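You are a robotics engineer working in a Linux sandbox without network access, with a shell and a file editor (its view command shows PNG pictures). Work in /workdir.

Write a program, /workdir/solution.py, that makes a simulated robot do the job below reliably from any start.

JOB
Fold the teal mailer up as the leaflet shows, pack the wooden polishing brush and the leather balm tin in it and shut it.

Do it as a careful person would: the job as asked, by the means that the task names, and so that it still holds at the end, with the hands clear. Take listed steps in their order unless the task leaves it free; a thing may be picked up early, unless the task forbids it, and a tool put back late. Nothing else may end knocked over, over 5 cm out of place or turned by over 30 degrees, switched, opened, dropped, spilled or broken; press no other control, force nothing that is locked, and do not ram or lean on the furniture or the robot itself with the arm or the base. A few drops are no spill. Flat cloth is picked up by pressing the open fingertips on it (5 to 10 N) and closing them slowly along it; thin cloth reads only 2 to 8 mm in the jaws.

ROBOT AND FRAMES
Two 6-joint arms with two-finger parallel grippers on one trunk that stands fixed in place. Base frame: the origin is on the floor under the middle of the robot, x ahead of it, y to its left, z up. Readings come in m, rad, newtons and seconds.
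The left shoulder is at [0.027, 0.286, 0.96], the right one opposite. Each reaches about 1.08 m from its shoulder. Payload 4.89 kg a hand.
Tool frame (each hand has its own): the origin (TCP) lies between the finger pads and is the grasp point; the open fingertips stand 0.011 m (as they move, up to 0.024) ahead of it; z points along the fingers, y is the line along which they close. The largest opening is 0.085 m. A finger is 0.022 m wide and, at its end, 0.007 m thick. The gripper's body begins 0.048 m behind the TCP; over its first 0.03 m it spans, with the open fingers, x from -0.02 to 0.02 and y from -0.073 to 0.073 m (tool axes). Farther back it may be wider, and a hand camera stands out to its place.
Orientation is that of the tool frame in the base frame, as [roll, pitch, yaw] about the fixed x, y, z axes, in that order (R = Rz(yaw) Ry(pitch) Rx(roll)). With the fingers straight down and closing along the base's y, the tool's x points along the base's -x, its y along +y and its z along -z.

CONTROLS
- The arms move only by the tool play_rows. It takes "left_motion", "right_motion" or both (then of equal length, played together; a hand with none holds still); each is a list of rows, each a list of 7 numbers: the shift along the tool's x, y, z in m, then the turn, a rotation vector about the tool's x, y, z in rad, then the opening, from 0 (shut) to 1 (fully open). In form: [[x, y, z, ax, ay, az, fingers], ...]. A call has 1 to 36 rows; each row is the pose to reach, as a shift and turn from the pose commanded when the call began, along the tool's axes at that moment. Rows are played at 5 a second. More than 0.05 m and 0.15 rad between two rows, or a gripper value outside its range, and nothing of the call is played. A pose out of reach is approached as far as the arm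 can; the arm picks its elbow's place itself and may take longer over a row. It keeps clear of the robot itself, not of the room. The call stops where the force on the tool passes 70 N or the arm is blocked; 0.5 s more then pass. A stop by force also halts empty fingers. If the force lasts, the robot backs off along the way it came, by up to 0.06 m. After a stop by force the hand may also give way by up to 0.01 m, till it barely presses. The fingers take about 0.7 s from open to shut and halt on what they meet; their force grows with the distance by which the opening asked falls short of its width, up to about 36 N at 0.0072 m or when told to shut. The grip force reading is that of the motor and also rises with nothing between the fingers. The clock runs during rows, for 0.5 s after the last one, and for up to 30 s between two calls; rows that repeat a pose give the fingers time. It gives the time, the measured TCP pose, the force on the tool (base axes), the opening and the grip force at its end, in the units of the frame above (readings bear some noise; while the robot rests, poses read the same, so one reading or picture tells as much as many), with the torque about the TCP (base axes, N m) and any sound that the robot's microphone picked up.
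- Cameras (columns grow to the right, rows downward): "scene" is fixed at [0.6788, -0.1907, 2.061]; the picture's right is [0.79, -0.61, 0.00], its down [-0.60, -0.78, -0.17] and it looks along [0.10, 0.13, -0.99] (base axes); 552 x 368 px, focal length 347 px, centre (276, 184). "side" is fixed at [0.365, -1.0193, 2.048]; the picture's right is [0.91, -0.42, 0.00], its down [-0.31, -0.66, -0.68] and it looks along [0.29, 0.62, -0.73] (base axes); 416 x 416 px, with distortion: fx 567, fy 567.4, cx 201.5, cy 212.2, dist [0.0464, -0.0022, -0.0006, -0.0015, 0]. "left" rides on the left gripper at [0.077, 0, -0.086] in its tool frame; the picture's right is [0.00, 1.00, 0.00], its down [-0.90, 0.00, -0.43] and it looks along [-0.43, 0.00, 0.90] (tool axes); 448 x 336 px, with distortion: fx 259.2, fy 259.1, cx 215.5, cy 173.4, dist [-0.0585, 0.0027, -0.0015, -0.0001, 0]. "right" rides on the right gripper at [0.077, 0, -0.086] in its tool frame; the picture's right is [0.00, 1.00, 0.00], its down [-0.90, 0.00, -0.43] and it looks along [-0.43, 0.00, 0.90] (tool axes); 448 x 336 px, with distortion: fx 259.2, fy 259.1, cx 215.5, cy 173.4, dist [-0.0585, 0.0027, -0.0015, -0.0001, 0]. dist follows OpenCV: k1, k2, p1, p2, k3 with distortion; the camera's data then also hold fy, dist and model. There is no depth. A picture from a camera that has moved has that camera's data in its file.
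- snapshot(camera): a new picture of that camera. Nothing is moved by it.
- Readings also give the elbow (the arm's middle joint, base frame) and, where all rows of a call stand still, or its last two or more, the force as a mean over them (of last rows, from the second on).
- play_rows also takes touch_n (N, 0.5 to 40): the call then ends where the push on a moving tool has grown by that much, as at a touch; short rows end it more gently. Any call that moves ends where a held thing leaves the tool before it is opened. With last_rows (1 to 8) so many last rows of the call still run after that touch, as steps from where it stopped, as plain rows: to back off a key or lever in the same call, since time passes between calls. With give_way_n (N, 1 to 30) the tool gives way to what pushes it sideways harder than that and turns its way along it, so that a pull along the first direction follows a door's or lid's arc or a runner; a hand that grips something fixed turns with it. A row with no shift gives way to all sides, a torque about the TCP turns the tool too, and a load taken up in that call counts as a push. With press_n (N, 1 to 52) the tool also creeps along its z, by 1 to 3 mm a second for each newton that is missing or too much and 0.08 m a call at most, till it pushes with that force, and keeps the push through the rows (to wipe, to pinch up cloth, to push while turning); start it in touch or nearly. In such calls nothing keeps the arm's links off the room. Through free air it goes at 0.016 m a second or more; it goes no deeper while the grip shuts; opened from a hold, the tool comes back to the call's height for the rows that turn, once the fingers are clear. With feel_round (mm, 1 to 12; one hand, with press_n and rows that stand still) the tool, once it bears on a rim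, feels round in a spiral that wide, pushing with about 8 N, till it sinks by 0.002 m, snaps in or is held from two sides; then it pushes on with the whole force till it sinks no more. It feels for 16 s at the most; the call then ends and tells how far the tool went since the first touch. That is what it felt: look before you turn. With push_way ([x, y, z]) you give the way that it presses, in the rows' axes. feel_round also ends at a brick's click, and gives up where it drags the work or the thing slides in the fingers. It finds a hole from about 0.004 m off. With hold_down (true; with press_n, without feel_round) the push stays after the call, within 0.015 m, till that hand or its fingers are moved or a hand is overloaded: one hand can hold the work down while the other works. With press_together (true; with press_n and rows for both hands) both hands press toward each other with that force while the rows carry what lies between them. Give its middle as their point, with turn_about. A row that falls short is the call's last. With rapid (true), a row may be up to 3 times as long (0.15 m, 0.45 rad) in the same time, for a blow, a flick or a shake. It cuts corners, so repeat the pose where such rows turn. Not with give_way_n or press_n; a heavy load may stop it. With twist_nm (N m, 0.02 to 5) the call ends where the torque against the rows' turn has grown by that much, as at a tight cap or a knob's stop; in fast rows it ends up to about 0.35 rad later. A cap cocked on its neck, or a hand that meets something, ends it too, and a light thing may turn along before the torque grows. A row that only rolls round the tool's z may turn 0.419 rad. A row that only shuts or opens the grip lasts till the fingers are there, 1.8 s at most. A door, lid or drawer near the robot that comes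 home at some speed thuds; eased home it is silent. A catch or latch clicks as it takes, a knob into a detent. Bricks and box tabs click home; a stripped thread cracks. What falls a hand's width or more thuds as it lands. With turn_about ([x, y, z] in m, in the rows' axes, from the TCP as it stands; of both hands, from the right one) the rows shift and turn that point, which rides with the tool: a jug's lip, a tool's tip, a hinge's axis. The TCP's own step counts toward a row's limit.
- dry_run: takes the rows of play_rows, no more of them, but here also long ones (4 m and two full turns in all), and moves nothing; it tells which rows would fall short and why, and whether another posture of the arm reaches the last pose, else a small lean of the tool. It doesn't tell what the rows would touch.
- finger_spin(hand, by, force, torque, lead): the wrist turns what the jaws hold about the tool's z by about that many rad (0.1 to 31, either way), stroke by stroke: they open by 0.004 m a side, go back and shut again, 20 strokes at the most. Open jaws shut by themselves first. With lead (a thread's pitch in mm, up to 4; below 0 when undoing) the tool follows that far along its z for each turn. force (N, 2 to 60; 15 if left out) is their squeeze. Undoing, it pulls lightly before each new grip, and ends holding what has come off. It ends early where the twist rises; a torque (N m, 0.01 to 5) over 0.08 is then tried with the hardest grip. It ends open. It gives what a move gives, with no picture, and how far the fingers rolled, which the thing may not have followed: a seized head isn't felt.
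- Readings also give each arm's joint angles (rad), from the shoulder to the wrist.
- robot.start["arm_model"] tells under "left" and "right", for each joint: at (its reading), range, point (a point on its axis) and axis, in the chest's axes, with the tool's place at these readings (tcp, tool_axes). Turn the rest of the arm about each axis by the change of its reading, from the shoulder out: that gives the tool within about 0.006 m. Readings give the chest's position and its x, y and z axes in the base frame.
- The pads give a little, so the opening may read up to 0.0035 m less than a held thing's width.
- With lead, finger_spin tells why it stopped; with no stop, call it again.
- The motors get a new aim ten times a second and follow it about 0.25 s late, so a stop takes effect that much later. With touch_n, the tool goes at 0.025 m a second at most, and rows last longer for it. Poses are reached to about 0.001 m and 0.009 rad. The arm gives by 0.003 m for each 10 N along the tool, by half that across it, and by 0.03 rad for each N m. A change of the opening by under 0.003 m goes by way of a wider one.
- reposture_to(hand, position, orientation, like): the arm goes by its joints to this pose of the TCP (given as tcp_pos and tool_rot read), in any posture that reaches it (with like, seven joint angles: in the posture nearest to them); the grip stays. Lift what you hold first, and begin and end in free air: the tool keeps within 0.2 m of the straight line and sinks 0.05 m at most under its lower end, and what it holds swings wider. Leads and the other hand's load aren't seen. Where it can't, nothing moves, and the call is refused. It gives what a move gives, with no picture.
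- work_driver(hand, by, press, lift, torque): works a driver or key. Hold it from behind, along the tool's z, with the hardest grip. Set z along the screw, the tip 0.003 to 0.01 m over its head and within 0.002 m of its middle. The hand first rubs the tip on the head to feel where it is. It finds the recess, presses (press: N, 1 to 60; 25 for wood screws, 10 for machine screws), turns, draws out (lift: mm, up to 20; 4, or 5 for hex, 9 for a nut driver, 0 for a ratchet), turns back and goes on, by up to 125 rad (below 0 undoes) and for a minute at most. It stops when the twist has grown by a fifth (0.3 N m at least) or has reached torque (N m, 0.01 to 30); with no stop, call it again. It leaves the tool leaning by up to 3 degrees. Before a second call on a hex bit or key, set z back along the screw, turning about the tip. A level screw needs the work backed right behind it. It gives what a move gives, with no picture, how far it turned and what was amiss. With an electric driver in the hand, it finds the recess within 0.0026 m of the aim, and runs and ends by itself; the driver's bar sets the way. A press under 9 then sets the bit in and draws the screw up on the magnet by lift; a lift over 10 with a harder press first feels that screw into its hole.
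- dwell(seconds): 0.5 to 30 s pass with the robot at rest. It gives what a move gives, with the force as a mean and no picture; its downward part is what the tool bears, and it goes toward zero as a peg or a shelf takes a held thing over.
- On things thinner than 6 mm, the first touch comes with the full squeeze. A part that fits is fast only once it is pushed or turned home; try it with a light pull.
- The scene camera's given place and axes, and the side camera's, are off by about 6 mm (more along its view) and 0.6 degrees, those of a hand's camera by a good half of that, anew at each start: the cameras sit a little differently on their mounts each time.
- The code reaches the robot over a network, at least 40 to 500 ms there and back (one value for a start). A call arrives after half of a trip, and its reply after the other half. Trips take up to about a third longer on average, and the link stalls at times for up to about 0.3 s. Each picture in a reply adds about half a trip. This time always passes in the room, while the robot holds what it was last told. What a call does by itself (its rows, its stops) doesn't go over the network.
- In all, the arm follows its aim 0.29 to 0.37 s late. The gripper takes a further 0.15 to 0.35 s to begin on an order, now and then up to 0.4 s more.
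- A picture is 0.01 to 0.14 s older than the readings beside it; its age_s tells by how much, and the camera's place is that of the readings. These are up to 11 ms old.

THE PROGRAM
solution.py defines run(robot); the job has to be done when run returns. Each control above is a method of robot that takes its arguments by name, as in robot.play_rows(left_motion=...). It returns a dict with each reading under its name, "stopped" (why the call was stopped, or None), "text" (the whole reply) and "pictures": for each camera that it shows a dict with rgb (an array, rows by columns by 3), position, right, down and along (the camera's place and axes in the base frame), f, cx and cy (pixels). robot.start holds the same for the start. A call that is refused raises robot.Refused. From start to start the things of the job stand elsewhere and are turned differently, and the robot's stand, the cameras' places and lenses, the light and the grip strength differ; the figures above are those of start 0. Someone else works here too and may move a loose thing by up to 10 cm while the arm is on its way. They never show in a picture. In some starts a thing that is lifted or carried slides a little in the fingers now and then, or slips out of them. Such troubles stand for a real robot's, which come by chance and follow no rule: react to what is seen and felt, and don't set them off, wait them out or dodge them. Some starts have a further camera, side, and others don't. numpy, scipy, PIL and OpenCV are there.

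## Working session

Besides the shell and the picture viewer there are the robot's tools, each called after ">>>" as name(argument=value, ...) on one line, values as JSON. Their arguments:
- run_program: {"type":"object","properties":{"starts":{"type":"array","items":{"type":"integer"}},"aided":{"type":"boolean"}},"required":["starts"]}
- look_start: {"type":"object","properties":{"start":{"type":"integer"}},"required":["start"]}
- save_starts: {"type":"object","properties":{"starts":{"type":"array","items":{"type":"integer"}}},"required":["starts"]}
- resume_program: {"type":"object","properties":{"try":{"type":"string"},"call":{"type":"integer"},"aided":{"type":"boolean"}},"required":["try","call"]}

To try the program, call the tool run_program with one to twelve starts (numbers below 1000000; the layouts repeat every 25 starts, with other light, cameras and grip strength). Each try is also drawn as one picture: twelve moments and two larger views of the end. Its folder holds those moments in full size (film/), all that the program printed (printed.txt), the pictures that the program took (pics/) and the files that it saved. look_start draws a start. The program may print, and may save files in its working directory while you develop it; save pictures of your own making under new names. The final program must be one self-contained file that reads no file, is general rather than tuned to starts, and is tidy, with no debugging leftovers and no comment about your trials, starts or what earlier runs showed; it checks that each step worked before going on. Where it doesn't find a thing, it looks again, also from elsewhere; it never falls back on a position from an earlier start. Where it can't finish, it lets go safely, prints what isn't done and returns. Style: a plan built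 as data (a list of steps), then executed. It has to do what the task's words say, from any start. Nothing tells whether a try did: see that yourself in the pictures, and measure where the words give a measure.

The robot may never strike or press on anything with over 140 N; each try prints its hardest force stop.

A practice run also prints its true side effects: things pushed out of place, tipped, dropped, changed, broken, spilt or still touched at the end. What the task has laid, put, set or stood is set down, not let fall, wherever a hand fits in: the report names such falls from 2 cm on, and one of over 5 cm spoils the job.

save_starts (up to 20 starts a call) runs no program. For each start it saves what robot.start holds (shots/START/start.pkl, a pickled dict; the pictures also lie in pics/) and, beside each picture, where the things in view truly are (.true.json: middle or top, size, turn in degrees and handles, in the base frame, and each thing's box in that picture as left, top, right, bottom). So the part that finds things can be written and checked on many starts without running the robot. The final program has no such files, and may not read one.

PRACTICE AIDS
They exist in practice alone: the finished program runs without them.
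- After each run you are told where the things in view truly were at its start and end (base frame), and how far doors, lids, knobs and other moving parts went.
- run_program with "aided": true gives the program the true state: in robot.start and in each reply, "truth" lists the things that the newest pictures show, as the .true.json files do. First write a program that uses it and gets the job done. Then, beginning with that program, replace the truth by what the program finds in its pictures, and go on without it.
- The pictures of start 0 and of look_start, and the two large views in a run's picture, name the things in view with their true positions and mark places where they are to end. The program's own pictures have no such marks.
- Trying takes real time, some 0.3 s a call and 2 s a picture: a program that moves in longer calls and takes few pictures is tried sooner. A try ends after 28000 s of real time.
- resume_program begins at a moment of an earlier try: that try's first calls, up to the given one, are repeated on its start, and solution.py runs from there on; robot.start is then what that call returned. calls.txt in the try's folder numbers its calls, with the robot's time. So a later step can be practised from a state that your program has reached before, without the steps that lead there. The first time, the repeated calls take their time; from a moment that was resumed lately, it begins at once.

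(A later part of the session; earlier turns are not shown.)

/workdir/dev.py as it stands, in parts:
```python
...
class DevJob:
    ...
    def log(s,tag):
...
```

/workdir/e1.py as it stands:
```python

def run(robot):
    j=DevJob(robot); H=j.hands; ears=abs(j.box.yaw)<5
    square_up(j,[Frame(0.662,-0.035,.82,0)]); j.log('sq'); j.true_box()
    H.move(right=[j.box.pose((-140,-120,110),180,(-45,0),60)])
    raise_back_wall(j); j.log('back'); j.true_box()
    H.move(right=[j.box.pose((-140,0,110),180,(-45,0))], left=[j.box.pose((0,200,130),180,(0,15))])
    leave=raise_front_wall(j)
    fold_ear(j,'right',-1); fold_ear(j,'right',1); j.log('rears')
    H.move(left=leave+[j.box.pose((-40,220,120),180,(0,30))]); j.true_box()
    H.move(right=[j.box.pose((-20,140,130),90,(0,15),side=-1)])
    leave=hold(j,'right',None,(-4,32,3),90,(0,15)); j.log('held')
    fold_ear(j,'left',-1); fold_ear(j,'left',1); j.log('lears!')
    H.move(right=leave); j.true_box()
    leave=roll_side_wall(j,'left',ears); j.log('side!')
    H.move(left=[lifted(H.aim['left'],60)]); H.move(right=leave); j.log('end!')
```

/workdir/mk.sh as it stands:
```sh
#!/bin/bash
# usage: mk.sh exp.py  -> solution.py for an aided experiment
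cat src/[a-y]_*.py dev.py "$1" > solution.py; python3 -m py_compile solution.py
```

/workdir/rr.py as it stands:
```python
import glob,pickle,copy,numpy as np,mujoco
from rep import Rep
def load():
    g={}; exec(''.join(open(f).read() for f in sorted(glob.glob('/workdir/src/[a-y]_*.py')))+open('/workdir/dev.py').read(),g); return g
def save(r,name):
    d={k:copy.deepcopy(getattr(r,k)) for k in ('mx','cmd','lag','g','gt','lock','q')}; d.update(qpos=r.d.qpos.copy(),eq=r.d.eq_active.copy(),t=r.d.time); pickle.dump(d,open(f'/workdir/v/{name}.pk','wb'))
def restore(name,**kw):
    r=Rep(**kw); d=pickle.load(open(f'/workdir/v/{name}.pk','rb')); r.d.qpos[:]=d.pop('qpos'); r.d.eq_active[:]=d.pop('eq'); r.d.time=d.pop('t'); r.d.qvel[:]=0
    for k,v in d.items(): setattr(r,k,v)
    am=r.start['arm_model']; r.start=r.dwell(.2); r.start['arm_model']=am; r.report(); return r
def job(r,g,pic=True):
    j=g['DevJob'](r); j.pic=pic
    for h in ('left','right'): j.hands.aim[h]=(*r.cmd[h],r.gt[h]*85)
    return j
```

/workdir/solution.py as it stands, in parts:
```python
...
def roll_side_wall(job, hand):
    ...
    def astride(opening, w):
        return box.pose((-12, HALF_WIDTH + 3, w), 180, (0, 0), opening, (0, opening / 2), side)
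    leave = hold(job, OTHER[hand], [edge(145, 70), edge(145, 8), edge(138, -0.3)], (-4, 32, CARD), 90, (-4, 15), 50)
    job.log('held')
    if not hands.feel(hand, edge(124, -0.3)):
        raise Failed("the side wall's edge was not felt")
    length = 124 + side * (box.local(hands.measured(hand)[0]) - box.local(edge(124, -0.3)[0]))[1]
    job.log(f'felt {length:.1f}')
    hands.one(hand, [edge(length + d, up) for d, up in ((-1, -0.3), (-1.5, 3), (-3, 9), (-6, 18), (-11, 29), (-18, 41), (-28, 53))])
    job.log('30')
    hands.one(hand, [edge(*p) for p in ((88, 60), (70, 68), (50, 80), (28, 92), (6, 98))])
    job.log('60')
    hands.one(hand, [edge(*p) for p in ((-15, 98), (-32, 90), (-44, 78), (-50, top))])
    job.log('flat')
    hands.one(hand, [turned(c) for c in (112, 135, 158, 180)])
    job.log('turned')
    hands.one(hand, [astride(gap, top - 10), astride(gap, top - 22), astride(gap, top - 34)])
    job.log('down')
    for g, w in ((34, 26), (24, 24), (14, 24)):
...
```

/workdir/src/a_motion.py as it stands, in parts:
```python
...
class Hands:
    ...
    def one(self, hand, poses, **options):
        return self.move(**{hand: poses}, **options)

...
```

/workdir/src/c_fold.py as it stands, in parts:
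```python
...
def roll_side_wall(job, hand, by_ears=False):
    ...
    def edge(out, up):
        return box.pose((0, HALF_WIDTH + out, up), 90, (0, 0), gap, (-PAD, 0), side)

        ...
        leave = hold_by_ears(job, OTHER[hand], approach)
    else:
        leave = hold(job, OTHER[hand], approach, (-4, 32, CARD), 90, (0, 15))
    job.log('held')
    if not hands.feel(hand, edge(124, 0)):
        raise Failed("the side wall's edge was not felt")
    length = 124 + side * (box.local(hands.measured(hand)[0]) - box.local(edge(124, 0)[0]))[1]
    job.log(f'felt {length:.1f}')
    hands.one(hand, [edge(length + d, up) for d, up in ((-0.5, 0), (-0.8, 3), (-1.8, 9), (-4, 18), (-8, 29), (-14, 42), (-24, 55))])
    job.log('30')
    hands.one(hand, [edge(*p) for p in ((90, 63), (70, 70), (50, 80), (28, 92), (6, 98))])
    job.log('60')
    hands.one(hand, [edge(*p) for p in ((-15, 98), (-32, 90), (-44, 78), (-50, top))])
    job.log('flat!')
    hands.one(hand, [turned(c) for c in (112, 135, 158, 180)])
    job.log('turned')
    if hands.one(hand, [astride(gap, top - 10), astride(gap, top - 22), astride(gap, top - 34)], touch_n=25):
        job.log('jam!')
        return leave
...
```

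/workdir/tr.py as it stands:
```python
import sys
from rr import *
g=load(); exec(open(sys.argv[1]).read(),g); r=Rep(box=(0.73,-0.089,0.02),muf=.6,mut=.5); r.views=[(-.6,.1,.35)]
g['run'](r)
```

```bash
cd /workdir && python3 - <<'E'
s=open('src/c_fold.py').read()
old="""((-0.5, 0), (-0.8, 3), (-1.8, 9), (-4, 18), (-8, 29), (-14, 42), (-24, 55))])
    job.log('30')
    hands.one(hand, [edge(*p) for p in ((90, 63), (70, 70), (50, 80), (28, 92), (6, 98))])"""
new="""((-1, -0.3), (-1.5, 3), (-3, 9), (-6, 18), (-11, 29), (-18, 41), (-28, 53))])
    job.log('30')
    hands.one(hand, [edge(*p) for p in ((88, 60), (70, 68), (50, 80), (28, 92), (6, 98))])"""
assert old in s
open('src/c_fold.py','w').write(s.replace(old,new))
E
./mk.sh e1.py; (time python3 tr.py e1.py) 2>&1 | tail -60 | cut -c1-330
```

```text
90 t=22 ([0, -1, 1], 0, 0) B=75 Lid=8 lw=37 L [1, 2, -1] R [0, 0, 28] w -0 60 
   contacts right pad>base:28, left foll>left lid wing:3, left pad>left lid wing:3 | gap 183 
138 t=24 ([0, -1, 1], 0, 0) B=137 Lid=11 lw=18 L [1, 1, 1] R [0, -1, 28] w -0 60 
   contacts right pad>base:28, left foll>left lid wing:5, left pad>left lid wing:4, left pad>lid:11 | gap 68 
rel t=26 ([0, -1, 1], 0, 0) B=67 Lid=3 lw=18 L [0, 0, 0] R [0, 0, 28] w 0 60 
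   contacts right pad>base:28, left pad>lid:2, left pad>left lid wing:2, left foll>left lid wing:2 | gap 88 
back t=27 ([0, -1, 2], 0, 0) B=67 Lid=3 lw=18 L [0, 0, 0] R [0, 0, 0] w 0 60 
   contacts right pad>base:26 | gap 264 
held t=33 ([0, 0, 1], 0, 0) B=67 Lid=3 lw=18 L [0, 2, 25] R [0, 0, 0] w -1 0 
   contacts left pad>base:25 | gap 145 
136 t=35 ([0, 0, 1], 0, 0) F=133 B=67 Lid=3 lw=18 L [1, 0, 25] R [-4, 0, 2] w -1 -0 
   contacts left pad>base:26, right pad>front wall:5 | gap 24 
rel t=37 ([0, 0, 1], 0, 0) F=69 B=67 Lid=3 lw=18 L [0, 0, 25] R [0, 0, 0] w -1 0 
   contacts left pad>base:25, right pad>front wall:4 | gap 27 
ear t=42 ([0, 0, 1], 0, 0) F=64 B=67 Lid=3 rfe=154 lw=18 L [0, 0, 25] R [1, -1, 1] w -1 -0 
   contacts left pad>base:25, right foll>right front ear:2, right pad>right front ear:2 | gap 58 
rel t=44 ([0, 0, 1], 0, 0) F=69 B=67 Lid=3 rfe=80 lw=18 L [0, 0, 25] R [0, 0, 0] w -1 0 
   contacts left pad>base:25, right pad>right front ear:1, right foll>right front ear:0 | gap 58 
ear t=48 ([0, 0, 1], 0, 0) F=69 B=63 Lid=3 rfe=80 rbe=149 lw=18 L [0, 0, 25] R [0, -1, 1] w -1 -0 
   contacts left pad>base:25, right foll>right back ear:1, right pad>right back ear:2 | gap 32 
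rel t=50 ([0, 0, 1], 0, 0) F=69 B=67 Lid=3 rfe=80 rbe=78 lw=18 L [0, 0, 25] R [0, 0, 0] w -1 0 
   contacts left pad>base:25, right pad>right back ear:1, right foll>right back ear:0 | gap 40 
rears t=50 ([0, 0, 1], 0, 0) F=69 B=67 Lid=3 rfe=80 rbe=78 lw=18 L [0, 0, 25] R [0, 0, 0] w -1 0 
   contacts  | gap 9000 
held t=58 ([0, 0, 1], 0, 0) F=69 B=67 Lid=3 rfe=80 rbe=78 lw=18 L [0, 0, 0] R [0, 1, 28] w 0 -0 
   contacts left pad>base:24, right pad>base:28 | gap 131 
ear t=62 ([0, 0, 1], 0, 0) F=64 B=67 Lid=3 lfe=153 rfe=80 rbe=78 lw=18 L [1, 1, 1] R [0, 0, 28] w -0 -0 
   contacts right pad>base:28, left foll>left front ear:2, left pad>left front ear:2 | gap 75 
rel t=64 ([0, 0, 1], 0, 0) F=69 B=67 Lid=3 lfe=80 rfe=80 rbe=78 lw=18 L [0, 0, 0] R [0, 0, 28] w 0 -0 
   contacts right pad>base:28, left pad>left front ear:1, left foll>left front ear:0 | gap 78 
ear t=68 ([0, 0, 1], 0, 0) F=69 B=63 Lid=3 lfe=80 rfe=80 lbe=150 rbe=78 lw=18 L [0, 1, 1] R [0, 0, 28] w -0 -0 
   contacts right pad>base:28, left foll>left back ear:1, left pad>left back ear:2 | gap 70 
rel t=70 ([0, 0, 1], 0, 0) F=69 B=67 Lid=3 lfe=80 rfe=80 lbe=78 rbe=78 lw=18 L [0, 0, 0] R [0, 0, 28] w 0 -0 
   contacts right pad>base:28, left pad>left back ear:1, left foll>left back ear:0 | gap 81 
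lears! t=70 ([0, 0, 1], 0, 0) F=69 B=67 Lid=3 lfe=80 rfe=80 lbe=78 rbe=78 lw=18 L [0, 0, 0] R [0, 0, 28] w 0 -0 
   contacts  | gap 9000 
on ears t=75 ([0, 0, 2], 0, 0) F=69 B=68 Lid=3 lfe=80 rfe=80 lbe=78 rbe=77 lw=18 L [0, 0, 0] R [0, 0, 3] w 44 84 
   contacts right pad>base:26, right pad>right back ear:3, right pad>right front ear:0 | gap 163 
held t=78 ([0, 0, 2], 0, 0) F=92 B=90 Lid=-2 lfe=80 rfe=79 lbe=78 rbe=76 lw=18 L [0, 0, 0] R [0, -2, 21] w 44 26 
   contacts right pad>right front ear:12, right pad>right back ear:12, right coup>right lid wing:1 | gap 279 
felt 130.2 t=81 ([0, 0, 2], 0, 0) F=92 B=90 Lid=-2 lfe=80 rfe=78 lbe=78 rbe=74 lw=18 L [0, 0, 0] R [0, -2, 21] w 44 26 the force on the tool changed by as much as was asked
   contacts right pad>right front ear:12, right coup>right lid wing:1, right pad>right back ear:12, left pad>left inner wall:2 | gap 271 
30 t=83 ([0, -2, 1], 0, 0) F=92 B=89 Lid=-2 lfe=80 rfe=79 lbe=78 rbe=75 lo=2 lt=23 li=30 lw=18 L [0, 4, 2] R [0, -2, 21] w 44 26 
   contacts left pad>table:1, right pad>right front ear:12, right coup>right lid wing:1, right pad>right back ear:13, left pad>left inner wall:16 | gap 244 
60 t=85 ([12, -2, 11], -6, 5) F=91 B=88 lfe=80 rfe=80 lbe=78 rbe=81 lo=3 ro=5 lt=29 li=19 lw=54 L [-2, 4, 2] R [0, -4, 21] w 44 26 
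   contacts right pad>right front ear:14, right coup>right lid wing:1, right pad>right back ear:15, left pad>left inner wall:4, right coup>lid:1, left foll>left lid wing:8, left coup>left lid wing:1 | gap 147 
flat! t=86 ([20, 2, 3], -10, 1) F=92 B=90 Lid=-3 lfe=80 rfe=66 lbe=78 rbe=72 lo=3 lt=29 li=19 lw=137 L [0, 4, 3] R [-3, -2, 18] w 44 26 
   contacts right pad>right front ear:10, left foll>left lid wing:5, left coup>left lid wing:3, right pad>right back ear:14, right coup>right lid wing:1, left pad>front wall:5 | gap 91 
turned t=89 ([21, 3, 3], -10, 1) F=90 B=91 Lid=-3 lfe=80 rfe=60 lbe=78 rbe=70 lo=3 lt=29 li=19 lw=71 rw=-2 L [1, 0, 1] R [-3, -1, 15] w 44 26 
   contacts left pad>front wall:3, right pad>right front ear:7, left coup>left lid wing:3, right pad>right back ear:13, left foll>left lid wing:1, right coup>right lid wing:1 | gap 89 
jam! t=91 ([21, 3, 1], -10, 0) F=90 B=91 Lid=-3 lfe=81 rfe=58 lbe=78 rbe=68 lo=3 lt=29 li=19 lw=71 rw=-3 L [0, 0, 4] R [-3, -2, 14] w 44 26 the force on the tool changed by as much as was asked
   contacts left pad>front wall:2, right pad>right front ear:6, right coup>right lid wing:1, right pad>right back ear:11, left pad>left front ear:25 | gap 89 
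side! t=91 ([21, 3, 1], -10, 0) F=90 B=91 Lid=-3 lfe=81 rfe=58 lbe=78 rbe=68 lo=3 lt=29 li=19 lw=71 rw=-3 L [0, 0, 4] R [-3, -2, 14] w 44 26 the force on the tool changed by as much as was asked
   contacts  | gap 9000 
end! t=93 ([19, 3, 2], -11, 0) F=69 B=67 Lid=3 lfe=80 rfe=80 lbe=78 rbe=78 lo=3 lt=29 li=19 lw=71 L [0, 0, 0] R [0, 0, 0] w 44 84 
   contacts left pad>left front ear:1, right pad>right front ear:5, right coup>right lid wing:1, right pad>right back ear:10, right foll>right front ear:1 | gap 81 

real	0m26.521s
user	0m26.571s
sys	0m0.080s
```

>>> run_program(starts=[0,9], aided=true)

```text
start 0: the program ran to its end; ended at 134 s after 54 calls; force stops 0; side effects: none; picture: runs/013_start0/film.png
truly, at the start (base frame, m): teal mailer middle [0.723, -0.018, 0.821], turned -75.0 degrees; wooden polishing brush middle [0.771, -0.364, 0.834], turned -119.0 degrees; teal mailer inside top [0.726, -0.017, 0.823], turned -75.0 degrees; leather balm tin middle [0.752, 0.274, 0.832], turned -93.0 degrees; teal mailer left front ear middle [0.599, 0.083, 0.821], turned to -0.0 degrees (shut 90.0, open 0.0); teal mailer left inner wall middle [0.671, 0.179, 0.821], turned to 0.0 degrees (shut 90.0, open 0.0); teal mailer left wall top middle [0.68, 0.146, 0.821], turned to 0.0 degrees (shut 90.0, open 0.0); teal mailer left outer wall middle [0.688, 0.113, 0.821], turned to 0.0 degrees (shut 90.0, open 0.0); teal mailer front wall middle [0.63, -0.042, 0.821], turned to 0.0 degrees (shut 90.0, open 0.0); teal mailer left back ear middle [0.781, 0.13, 0.821], turned to 0.0 degrees (shut 90.0, open 0.0); teal mailer back wall middle [0.815, 0.006, 0.821], turned to -0.0 degrees (shut 90.0, open 0.0); yellow polishing cloth middle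 [0.741, -0.625, 0.842]; teal mailer left lid wing middle [0.878, 0.142, 0.821], turned to 0.0 degrees (shut 90.0, open 0.0)
truly, at the end (base frame, m): teal mailer middle [0.665, -0.04, 0.822], turned -92.0 degrees; wooden polishing brush middle [0.771, -0.364, 0.834], turned -119.0 degrees; teal mailer inside top [0.669, -0.04, 0.823], turned -92.0 degrees; leather balm tin middle [0.752, 0.274, 0.832], turned -93.0 degrees; teal mailer right front ear middle [0.608, -0.142, 0.861], turned to 80.7 degrees (shut 90.0, open 0.0); teal mailer front wall middle [0.587, -0.037, 0.849], turned to 62.0 degrees (shut 90.0, open 0.0); teal mailer left front ear middle [0.616, 0.066, 0.862], turned to 81.7 degrees (shut 90.0, open 0.0); teal mailer back wall middle [0.756, -0.043, 0.839], turned to 32.9 degrees (shut 90.0, open 0.0); teal mailer right back ear middle [0.743, -0.168, 0.849], turned to 27.6 degrees (shut 90.0, open 0.0); teal mailer right outer wall middle [0.66, -0.175, 0.822], turned to 0.0 degrees (shut 90.0, open 0.0); teal mailer left back ear middle [0.752, 0.082, 0.85], turned to 29.2 degrees (shut 90.0, open 0.0); teal mailer lid middle [0.835, -0.046, 0.889], turned to -0.7 degrees (shut 90.0, open 0.0); teal mailer left outer wall middle [0.67, 0.095, 0.822], turned to 0.3 degrees (shut 90.0, open 0.0); teal mailer right wall top middle [0.659, -0.209, 0.822], turned to 0.1 degrees (shut 90.0, open 0.0); teal mailer left wall top middle [0.672, 0.13, 0.822], turned to 1.2 degrees (shut 90.0, open 0.0); teal mailer right lid wing middle [0.832, -0.162, 0.89], turned to 0.0 degrees (shut 90.0, open 0.0)
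truly, parts that move: teal mailer left front ear turns from 90 (shut) to 0 (open) degrees: -0 at the start, -0 to 154.8 on the way, 81.7 at the end; teal mailer left inner wall turns from 90 (shut) to 0 (open) degrees: 0 at the start, 0 to 1.2 on the way, 1.2 at the end; teal mailer left wall top turns from 90 (shut) to 0 (open) degrees: 0 at the start, 0 to 1.2 on the way, 1.2 at the end; teal mailer left outer wall turns from 90 (shut) to 0 (open) degrees: 0 at the start, -0.1 to 0.5 on the way, 0.3 at the end; teal mailer front wall turns from 90 (shut) to 0 (open) degrees: 0 at the start, -4.1 to 130.6 on the way, 62 at the end; teal mailer left back ear turns from 90 (shut) to 0 (open) degrees: 0 at the start, 0 to 29.3 on the way, 29.2 at the end; teal mailer back wall turns from 90 (shut) to 0 (open) degrees: -0 at the start, -0.9 to 72 on the way, 32.9 at the end; teal mailer left lid wing turns from 90 (shut) to 0 (open) degrees: 0 at the start, 0 to 42.5 on the way, 42 at the end
 0) F=63 B=29 rfe=156 L [3, 2, 13] R [1, -1, 0] w 0 0 
rel t=58 ([3, -2, 1], 1, 0) F=62 B=29 rfe=81 lw=42 L [3, 2, 12] R [1, 0, 1] w 0 0 
ear t=63 ([-1, 7, 1], 2, 0) F=62 B=34 rfe=81 rbe=28 L [-2, 4, 12] R [1, -1, 0] w 0 0 
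rel t=65 ([-1, 6, 1], 2, 0) F=62 B=34 rfe=81 rbe=28 L [-1, 3, 13] R [1, 0, 0] w 0 0 
rears t=65 ([-1, 6, 1], 2, 0) F=62 B=34 rfe=81 rbe=28 L [-1, 3, 13] R [1, 0, 0] w 0 0 
held t=75 ([1, 1, 1], 0, 0) F=62 B=34 rfe=81 rbe=28 L [2, 0, 0] R [-5, -3, 15] w 0 0 
ear t=80 ([2, 1, 1], -1, 0) F=63 B=34 lfe=155 rfe=81 rbe=28 L [1, 0, 0] R [-2, -1, 15] w 0 0 
rel t=82 ([2, 1, 1], -1, 0) F=62 B=34 lfe=82 rfe=81 rbe=28 L [0, 0, 1] R [-1, -1, 15] w 0 0 
ear t=87 ([-1, -8, 1], -2, 0) F=62 B=34 lfe=82 rfe=81 lbe=29 rbe=28 lw=42 L [0, -1, 1] R [-2, -3, 15] w 0 0 
rel t=90 ([-1, -8, 1], -2, 0) F=62 B=34 lfe=82 rfe=81 lbe=29 rbe=28 lw=42 L [0, 0, 0] R [-1, -3, 15] w 0 0 
lears! t=90 ([-1, -8, 1], -2, 0) F=62 B=34 lfe=82 rfe=81 lbe=29 rbe=28 lw=42 L [0, 0, 0] R [-1, -3, 15] w 0 0 
held t=98 ([0, 0, 1], 0, 0) F=62 B=34 lfe=81 rfe=81 lbe=29 rbe=28 L [0, -1, 0] R [-4, -2, 15] w 44 0 
felt 133.5 t=101 ([0, 0, 1], 0, 0) F=62 B=34 lfe=81 rfe=81 lbe=29 rbe=28 L [0, 1, 0] R [-1, 0, 2] w 44 0 stopped in row 9 (left hand): the force on the tool changed 
30 t=103 ([1, -4, 1], 0, 0) F=62 B=33 lfe=81 rfe=81 lbe=29 rbe=28 L [0, 0, -1] R [-1, 0, 2] w 44 0 
60 t=106 ([1, -4, 1], 0, 0) F=62 B=33 lfe=81 rfe=81 lbe=29 rbe=28 lw=42 L [-1, -1, 0] R [0, 0, 1] w 44 0 
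flat! t=108 ([1, -4, 1], 0, 0) F=62 B=33 lfe=81 rfe=81 lbe=29 rbe=28 lw=42 L [1, 1, 0] R [0, 2, 1] w 44 0 
turned t=113 ([1, -4, 1], 0, 0) F=62 B=33 lfe=81 rfe=81 lbe=29 rbe=28 L [0, 0, 0] R [0, 0, 0] w 44 0 
down! t=115 ([1, -4, 1], 0, 0) F=62 B=33 lfe=82 rfe=81 lbe=29 rbe=28 L [-1, -1, 1] R [0, 0, 1] w 44 0 
pinch 34 t=119 ([1, -4, 1], 0, 0) F=62 B=33 lfe=82 rfe=81 lbe=29 rbe=28 L [0, 0, 0] R [-1, 0, 1] w 34 0 
pinch 24 t=121 ([1, -4, 1], 0, 0) F=62 B=33 lfe=82 rfe=81 lbe=29 rbe=28 L [0, 0, 0] R [0, 0, 2] w 24 0 
pinch 14 t=122 ([1, -4, 1], 0, 0) F=62 B=33 lfe=82 rfe=81 lbe=29 rbe=28 L [0, 0, 0] R [0, 0, 2] w 14 0 
shut t=125 ([0, -2, 1], 0, 0) F=62 B=33 lfe=89 rfe=81 lbe=29 rbe=28 L [0, -1, 0] R [0, 0, 1] w 3 0 
rel t=127 ([0, -2, 1], 0, 0) F=62 B=33 lfe=82 rfe=81 lbe=29 rbe=28 L [0, 0, 0] R [-1, -1, 1] w 22 0 
side! t=127 ([0, -2, 1], 0, 0) F=62 B=33 lfe=82 rfe=81 lbe=29 rbe=28 L [0, 0, 0] R [-1, -1, 1] w 22 0 
end! t=132 ([0, -2, 2], 0, 0) F=62 B=33 lfe=82 rfe=81 lbe=29 rbe=28 L [1, 0, 0] R [0, 0, 0] w 22 0

start 9: the program ran to its end; ended at 119 s after 55 calls; force stops 0; side effects: none; picture: runs/013_start9/film.png
truly, at the start (base frame, m): teal mailer middle [0.73, -0.089, 0.821], turned -89.0 degrees; wooden polishing brush middle [0.785, -0.373, 0.834], turned -78.0 degrees; teal mailer inside top [0.734, -0.089, 0.823], turned -89.0 degrees; leather balm tin middle [0.757, 0.315, 0.832], turned -65.0 degrees; teal mailer right front ear middle [0.638, -0.22, 0.821], turned to -0.0 degrees (shut 90.0, open 0.0); teal mailer front wall middle [0.635, -0.091, 0.821], turned to 0.0 degrees (shut 90.0, open 0.0); teal mailer left inner wall middle [0.726, 0.115, 0.821], turned to 0.0 degrees (shut 90.0, open 0.0); teal mailer left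 front ear middle [0.633, 0.037, 0.821], turned to -0.0 degrees (shut 90.0, open 0.0); teal mailer left wall top middle [0.726, 0.081, 0.821], turned to 0.0 degrees (shut 90.0, open 0.0); teal mailer right wall top middle [0.733, -0.259, 0.821], turned to 0.0 degrees (shut 90.0, open 0.0); teal mailer right outer wall middle [0.733, -0.224, 0.821], turned to 0.0 degrees (shut 90.0, open 0.0); teal mailer right inner wall middle [0.734, -0.293, 0.821], turned to 0.0 degrees (shut 90.0, open 0.0); teal mailer left outer wall middle [0.727, 0.046, 0.821], turned to 0.0 degrees (shut 90.0, open 0.0); teal mailer left back ear middle [0.821, 0.041, 0.821], turned to 0.0 degrees (shut 90.0, open 0.0); teal mailer right back ear middle [0.827, -0.216, 0.821], turned to 0.0 degrees (shut 90.0, open 0.0); teal mailer back wall middle [0.825, -0.087, 0.821], turned to -0.0 degrees (shut 90.0, open 0.0)
truly, at the end (base frame, m): teal mailer middle [0.654, -0.035, 0.822], turned -95.0 degrees; wooden polishing brush middle [0.785, -0.373, 0.834], turned -78.0 degrees; teal mailer inside top [0.658, -0.036, 0.823], turned -95.0 degrees; leather balm tin middle [0.757, 0.315, 0.832], turned -65.0 degrees; teal mailer right front ear middle [0.595, -0.136, 0.86], turned to 79.9 degrees (shut 90.0, open 0.0); teal mailer right back ear middle [0.725, -0.166, 0.85], turned to 32.3 degrees (shut 90.0, open 0.0); teal mailer right outer wall middle [0.642, -0.17, 0.822], turned to -0.0 degrees (shut 90.0, open 0.0); teal mailer right wall top middle [0.639, -0.205, 0.822], turned to 0.0 degrees (shut 90.0, open 0.0); teal mailer left front ear middle [0.613, 0.074, 0.86], turned to 78.9 degrees (shut 90.0, open 0.0); teal mailer right inner wall middle [0.636, -0.239, 0.822], turned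 to -0.0 degrees (shut 90.0, open 0.0); teal mailer back wall middle [0.745, -0.043, 0.837], turned to 29.8 degrees (shut 90.0, open 0.0); teal mailer right lid wing middle [0.818, -0.165, 0.884], turned to 0.0 degrees (shut 90.0, open 0.0); teal mailer front wall middle [0.578, -0.029, 0.85], turned to 66.7 degrees (shut 90.0, open 0.0); teal mailer left back ear middle [0.748, 0.083, 0.847], turned to 24.6 degrees (shut 90.0, open 0.0); teal mailer left outer wall middle [0.665, 0.099, 0.822], turned to 0.5 degrees (shut 90.0, open 0.0); teal mailer left wall top middle [0.668, 0.134, 0.822], turned to 0.0 degrees (shut 90.0, open 0.0)
truly, parts that move: teal mailer right front ear turns from 90 (shut) to 0 (open) degrees: -0 at the start, -0 to 155.2 on the way, 79.9 at the end; teal mailer front wall turns from 90 (shut) to 0 (open) degrees: 0 at the start, -4.8 to 131.1 on the way, 66.7 at the end; teal mailer left inner wall turns from 90 (shut) to 0 (open) degrees: 0 at the start, 0 to 0 on the way, -0 at the end; teal mailer left front ear turns from 90 (shut) to 0 (open) degrees: -0 at the start, -0 to 153.3 on the way, 78.9 at the end; teal mailer left wall top turns from 90 (shut) to 0 (open) degrees: 0 at the start, 0 to 0 on the way, 0 at the end; teal mailer right wall top turns from 90 (shut) to 0 (open) degrees: 0 at the start, 0 to 0.1 on the way, 0 at the end; teal mailer right outer wall turns from 90 (shut) to 0 (open) degrees: 0 at the start, 0 to 0.4 on the way, -0 at the end; teal mailer right inner wall turns from 90 (shut) to 0 (open) degrees: 0 at the start, 0 to 0 on the way, -0 at the end
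1, 14] R [-1, 0, 0] w 0 0 
ear t=56 ([-1, 9, 1], 2, 0) F=61 B=33 rfe=80 rbe=33 L [-2, 5, 15] R [1, 0, 0] w 0 0 
rel t=58 ([-1, 9, 1], 2, 0) F=61 B=33 rfe=80 rbe=33 L [-2, 4, 14] R [0, -1, -1] w 0 0 
rears t=58 ([-1, 9, 1], 2, 0) F=61 B=33 rfe=80 rbe=33 L [-2, 4, 14] R [0, -1, -1] w 0 0 
held t=66 ([0, 0, 1], 0, 0) F=61 B=33 rfe=80 rbe=33 L [-1, 0, 0] R [-4, -4, 14] w 0 0 
ear t=70 ([0, 0, 1], -1, 0) F=63 B=33 lfe=153 rfe=80 rbe=33 L [0, 0, 1] R [0, -2, 14] w 0 0 
rel t=72 ([0, 0, 1], -1, 0) F=62 B=33 lfe=79 rfe=80 rbe=33 L [1, 0, 0] R [-1, 0, 14] w 0 0 
ear t=77 ([-1, -6, 1], -2, 0) F=62 B=31 lfe=79 rfe=79 lbe=25 rbe=32 lw=42 L [0, 0, 0] R [-2, -4, 15] w 0 0 
rel t=79 ([-1, -6, 1], -2, 0) F=62 B=31 lfe=79 rfe=79 lbe=25 rbe=32 L [0, 0, 0] R [-2, -5, 16] w 0 0 
lears! t=79 ([-1, -6, 1], -2, 0) F=62 B=31 lfe=79 rfe=79 lbe=25 rbe=32 L [0, 0, 0] R [-2, -5, 16] w 0 0 
on ears t=86 ([0, 0, 1], 0, 0) F=62 B=31 lfe=79 rfe=80 lbe=25 rbe=32 L [0, 0, 0] R [1, 0, 1] w 44 85 
held t=89 ([-4, 0, 1], -1, 0) F=91 B=31 lfe=79 rfe=80 lbe=25 rbe=32 L [0, -1, 0] R [1, 1, 3] w 44 27 
felt 126.7 t=94 ([-8, -8, 1], -1, 0) F=88 B=30 lfe=79 rfe=84 lbe=25 rbe=32 L [1, 0, 0] R [1, 1, 1] w 44 27 stopped in row 18 (left hand): the force on the tool changed
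30 t=96 ([-9, -9, 1], -1, 0) F=88 B=30 lfe=79 rfe=84 lbe=25 rbe=32 L [0, 0, 1] R [1, 1, 1] w 44 27 
60 t=98 ([-9, -9, 1], -1, 0) F=88 B=30 lfe=79 rfe=84 lbe=25 rbe=32 L [0, 0, 0] R [1, 0, 1] w 44 27 
flat! t=99 ([-9, -9, 1], -1, 0) F=88 B=30 lfe=79 rfe=84 lbe=25 rbe=32 L [0, 0, 0] R [0, 1, 1] w 44 27 
turned t=103 ([-9, -9, 1], -1, 0) F=88 B=30 lfe=79 rfe=84 lbe=25 rbe=32 L [0, 0, 0] R [0, 0, 1] w 44 27 
down! t=105 ([-9, -9, 1], -1, 0) F=88 B=30 lfe=79 rfe=84 lbe=25 rbe=32 L [0, 0, 0] R [0, 0, 2] w 44 27 
pinch 34 t=107 ([-9, -9, 1], -1, 0) F=88 B=30 lfe=79 rfe=84 lbe=25 rbe=32 L [0, 0, 0] R [0, 0, 1] w 34 27 
pinch 24 t=109 ([-9, -9, 1], -1, 0) F=88 B=30 lfe=79 rfe=84 lbe=25 rbe=32 L [0, 0, 0] R [0, 0, 1] w 24 27 
pinch 14 t=110 ([-9, -9, 1], -1, 0) F=88 B=30 lfe=79 rfe=84 lbe=25 rbe=32 L [0, 0, 0] R [0, 0, 1] w 14 27 
shut t=112 ([-11, -2, 2], -3, 0) F=88 B=30 lfe=88 rfe=80 lbe=25 rbe=32 L [0, 0, 0] R [0, 0, 0] w 3 27 
rel t=114 ([-11, -2, 2], -3, 0) F=67 B=30 lfe=79 rfe=80 lbe=25 rbe=32 L [1, 1, 1] R [-1, 0, -1] w 22 27 
side! t=114 ([-11, -2, 2], -3, 0) F=67 B=30 lfe=79 rfe=80 lbe=25 rbe=32 L [1, 1, 1] R [-1, 0, -1] w 22 27 
end! t=118 ([-11, -2, 2], -3, 0) F=67 B=30 lfe=79 rfe=80 lbe=25 rbe=32 L [0, 0, 0] R [-1, 0, 0] w 22 84
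```

```bash
cd /workdir && head -16 runs/013_start0/printed.txt | cut -c1-200; echo; head -16 runs/013_start9/printed.txt | cut -c1-200; ls runs/013_start0 runs/013_start0/film runs/013_start0/pics; head -30 runs/013_start0/calls.txt
```

```text
caged t=7 ([0, 0, 1], 0, 0)  L [0, 0, 0] R [0, -1, 0] w 0 0 
slid t=10 ([4, 0, 2], -1, 0)  L [0, -1, 0] R [0, 0, 0] w 0 0 
sq t=12 ([4, 0, 2], -1, 0)  L [-1, -2, 1] R [0, 1, 1] w 0 0 
tipped t=21 ([-3, 0, 17], 0, 12) F=-4 L [-1, 0, 1] R [1, 0, 2] w 0 60 
in t=23 ([-3, 0, 17], 0, 12) F=-4 L [1, 0, 0] R [0, 0, 3] w 0 60 
held t=27 ([0, 0, 1], 0, 0) B=8 Lid=4 lw=9 L [0, 0, 0] R [-4, 0, 11] w 0 60 
90 t=30 ([1, -1, 3], -1, 2) F=2 B=72 Lid=8 lw=37 L [2, 1, -1] R [-1, -2, 13] w 0 60 
138 t=32 ([1, -1, 1], -1, 0) B=29 lw=42 L [0, 0, 1] R [-1, -1, 11] w 0 60 
rel t=36 ([1, -1, 1], -1, 0) B=29 lw=42 L [0, -1, 0] R [-2, 0, 10] w 0 60 
back t=37 ([1, -1, 1], -1, 0) B=29 lw=42 L [0, 0, 0] R [0, 0, 0] w 0 60 
held t=44 ([0, -1, 1], 0, 0) B=29 lw=42 L [-2, 4, 13] R [-1, 1, 0] w 0 0 
136 t=48 ([3, -2, 1], 1, 0) F=130 B=29 lw=42 L [5, 1, 13] R [-5, -1, 1] w 0 0 
rel t=50 ([3, -2, 1], 1, 0) F=68 B=29 lw=42 L [3, 1, 12] R [1, 0, 0] w 0 0 
ear t=55 ([3, -2, 1], 1, 0) F=63 B=29 rfe=156 L [3, 2, 13] R [1, -1, 0] w 0 0 
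rel t=58 ([3, -2, 1], 1, 0) F=62 B=29 rfe=81 lw=42 L [3, 2, 12] R [1, 0, 1] w 0 0 
ear t=63 ([-1, 7, 1], 2, 0) F=62 B=34 rfe=81 rbe=28 L [-2, 4, 12] R [1, -1, 0] w 0 0 

caged t=5 ([0, 0, 1], 0, 0)  L [0, 0, 0] R [0, -1, 0] w 0 0 
slid t=8 ([5, 0, 2], -1, 0)  L [-1, 2, -1] R [1, -1, 0] w 0 0 
sq t=9 ([5, 0, 2], -1, 0)  L [0, 0, 0] R [-1, 1, 0] w 0 0 
tipped t=18 ([-2, 0, 15], 0, 10) F=-5 L [-1, 0, 0] R [0, 0, 3] w 0 61 
in t=19 ([-2, 0, 15], 0, 11) F=-5 L [0, -1, 0] R [0, 0, 3] w 0 61 
held t=24 ([-1, 0, 2], -1, 0) B=7 Lid=4 lw=9 L [0, 1, -1] R [-3, -1, 11] w 0 61 
90 t=26 ([0, -1, 2], -1, 1) B=74 Lid=8 lw=39 L [2, 1, -2] R [-1, -2, 13] w 0 61 
138 t=28 ([0, -1, 1], -1, 0) B=28 lw=42 L [0, 0, 0] R [-1, -1, 11] w 0 61 
rel t=30 ([0, -1, 1], -1, 0) B=28 lw=42 L [0, -1, 1] R [-1, -1, 11] w 0 61 
back t=32 ([0, -1, 1], -1, 0) B=28 lw=42 L [0, 0, 0] R [0, 0, 0] w 0 61 
held t=38 ([0, -1, 1], 0, 0) B=28 lw=42 L [-3, 4, 14] R [0, 0, -1] w 0 0 
136 t=41 ([3, -2, 1], 1, 0) F=131 B=28 lw=42 L [4, 2, 12] R [-4, -1, 1] w 0 0 
rel t=43 ([3, -2, 1], 1, 0) F=66 B=28 lw=42 L [4, 0, 13] R [0, 0, 1] w 0 0 
ear t=48 ([3, -2, 1], 1, 0) F=62 B=28 rfe=155 L [3, 1, 13] R [1, -2, 0] w 0 0 
rel t=50 ([2, -2, 1], 1, 0) F=61 B=28 rfe=80 lw=42 L [3, 1, 14] R [-1, 0, 0] w 0 0 
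ear t=56 ([-1, 9, 1], 2, 0) F=61 B=33 rfe=80 rbe=33 L [-2, 5, 15] R [1, 0, 0] w 0 0 
runs/013_start0:
calls.txt
film
film.png
pics
printed.txt
solution.py

runs/013_start0/film:
00_0s.png
01_13s.png
02_25s.png
03_41s.png
04_56s.png
05_69s.png
06_90s.png
07_98s.png
08_108s.png
09_116s.png
10_128s.png
11_134s.png

runs/013_start0/pics:
000_left.json
000_left.png
000_right.json
000_right.png
000_scene.json
000_scene.png
000_side.json
000_side.png
043_scene.json
043_scene.png
044_side.json
044_side.png
053_scene.json
053_scene.png
054_side.json
054_side.png
058_scene.json
058_scene.png
059_side.json
059_side.png
066_scene.json
066_scene.png
067_side.json
067_side.png
070_scene.json
070_scene.png
071_side.json
071_side.png
1 4.5 s play_rows
2 7.0 s play_rows
3 10.4 s play_rows
4 12.4 s play_rows
5 14.9 s play_rows
6 19.1 s play_rows
7 21.0 s play_rows
8 22.9 s play_rows
9 25.0 s play_rows
10 27.4 s play_rows
11 30.3 s play_rows
12 32.5 s play_rows
13 35.5 s play_rows
14 37.1 s play_rows
15 40.8 s play_rows
16 44.0 s play_rows
17 47.7 s play_rows
18 50.1 s play_rows
19 55.4 s play_rows
20 57.7 s play_rows
21 62.7 s play_rows
22 65.4 s play_rows
23 68.5 s play_rows
24 72.3 s play_rows
25 75.2 s play_rows
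26 79.6 s play_rows
27 82.0 s play_rows
28 86.9 s play_rows
29 89.5 s play_rows
30 90.2 s snapshot
```

```bash
cd /workdir && python3 - <<'E'
import json,glob
for n in range(25):
    T={}
    for f in glob.glob(f'shots/{n}/pics/*.true.json'):
        d=json.load(open(f))
        for t in (d if isinstance(d,list) else d.get('things',d)):
            T[t['name']]=t
    if n==0: print([k for k in T if 'mailer' not in k]); print([T[k] for k in T if 'drawer' in k][:1])
    print(n,[(k[:14],T[k].get('centre',T[k].get('top')),T[k].get('yaw')) for k in sorted(T) if 'drawer' in k or 'counter' in k or 'leaflet' in k][:3])
E
```

```text
['wooden polishing brush', 'leather balm tin', 'yellow polishing cloth']
[]
0 []
1 []
2 []
3 [('brush drawer', [0.76, 0.345, 0.686], None)]
4 []
5 []
6 []
7 []
8 []
9 []
10 []
11 []
12 []
13 []
14 []
15 []
16 [('brush drawer', [0.76, 0.345, 0.686], None)]
17 []
18 []
19 []
20 []
21 []
22 []
23 []
24 []
```

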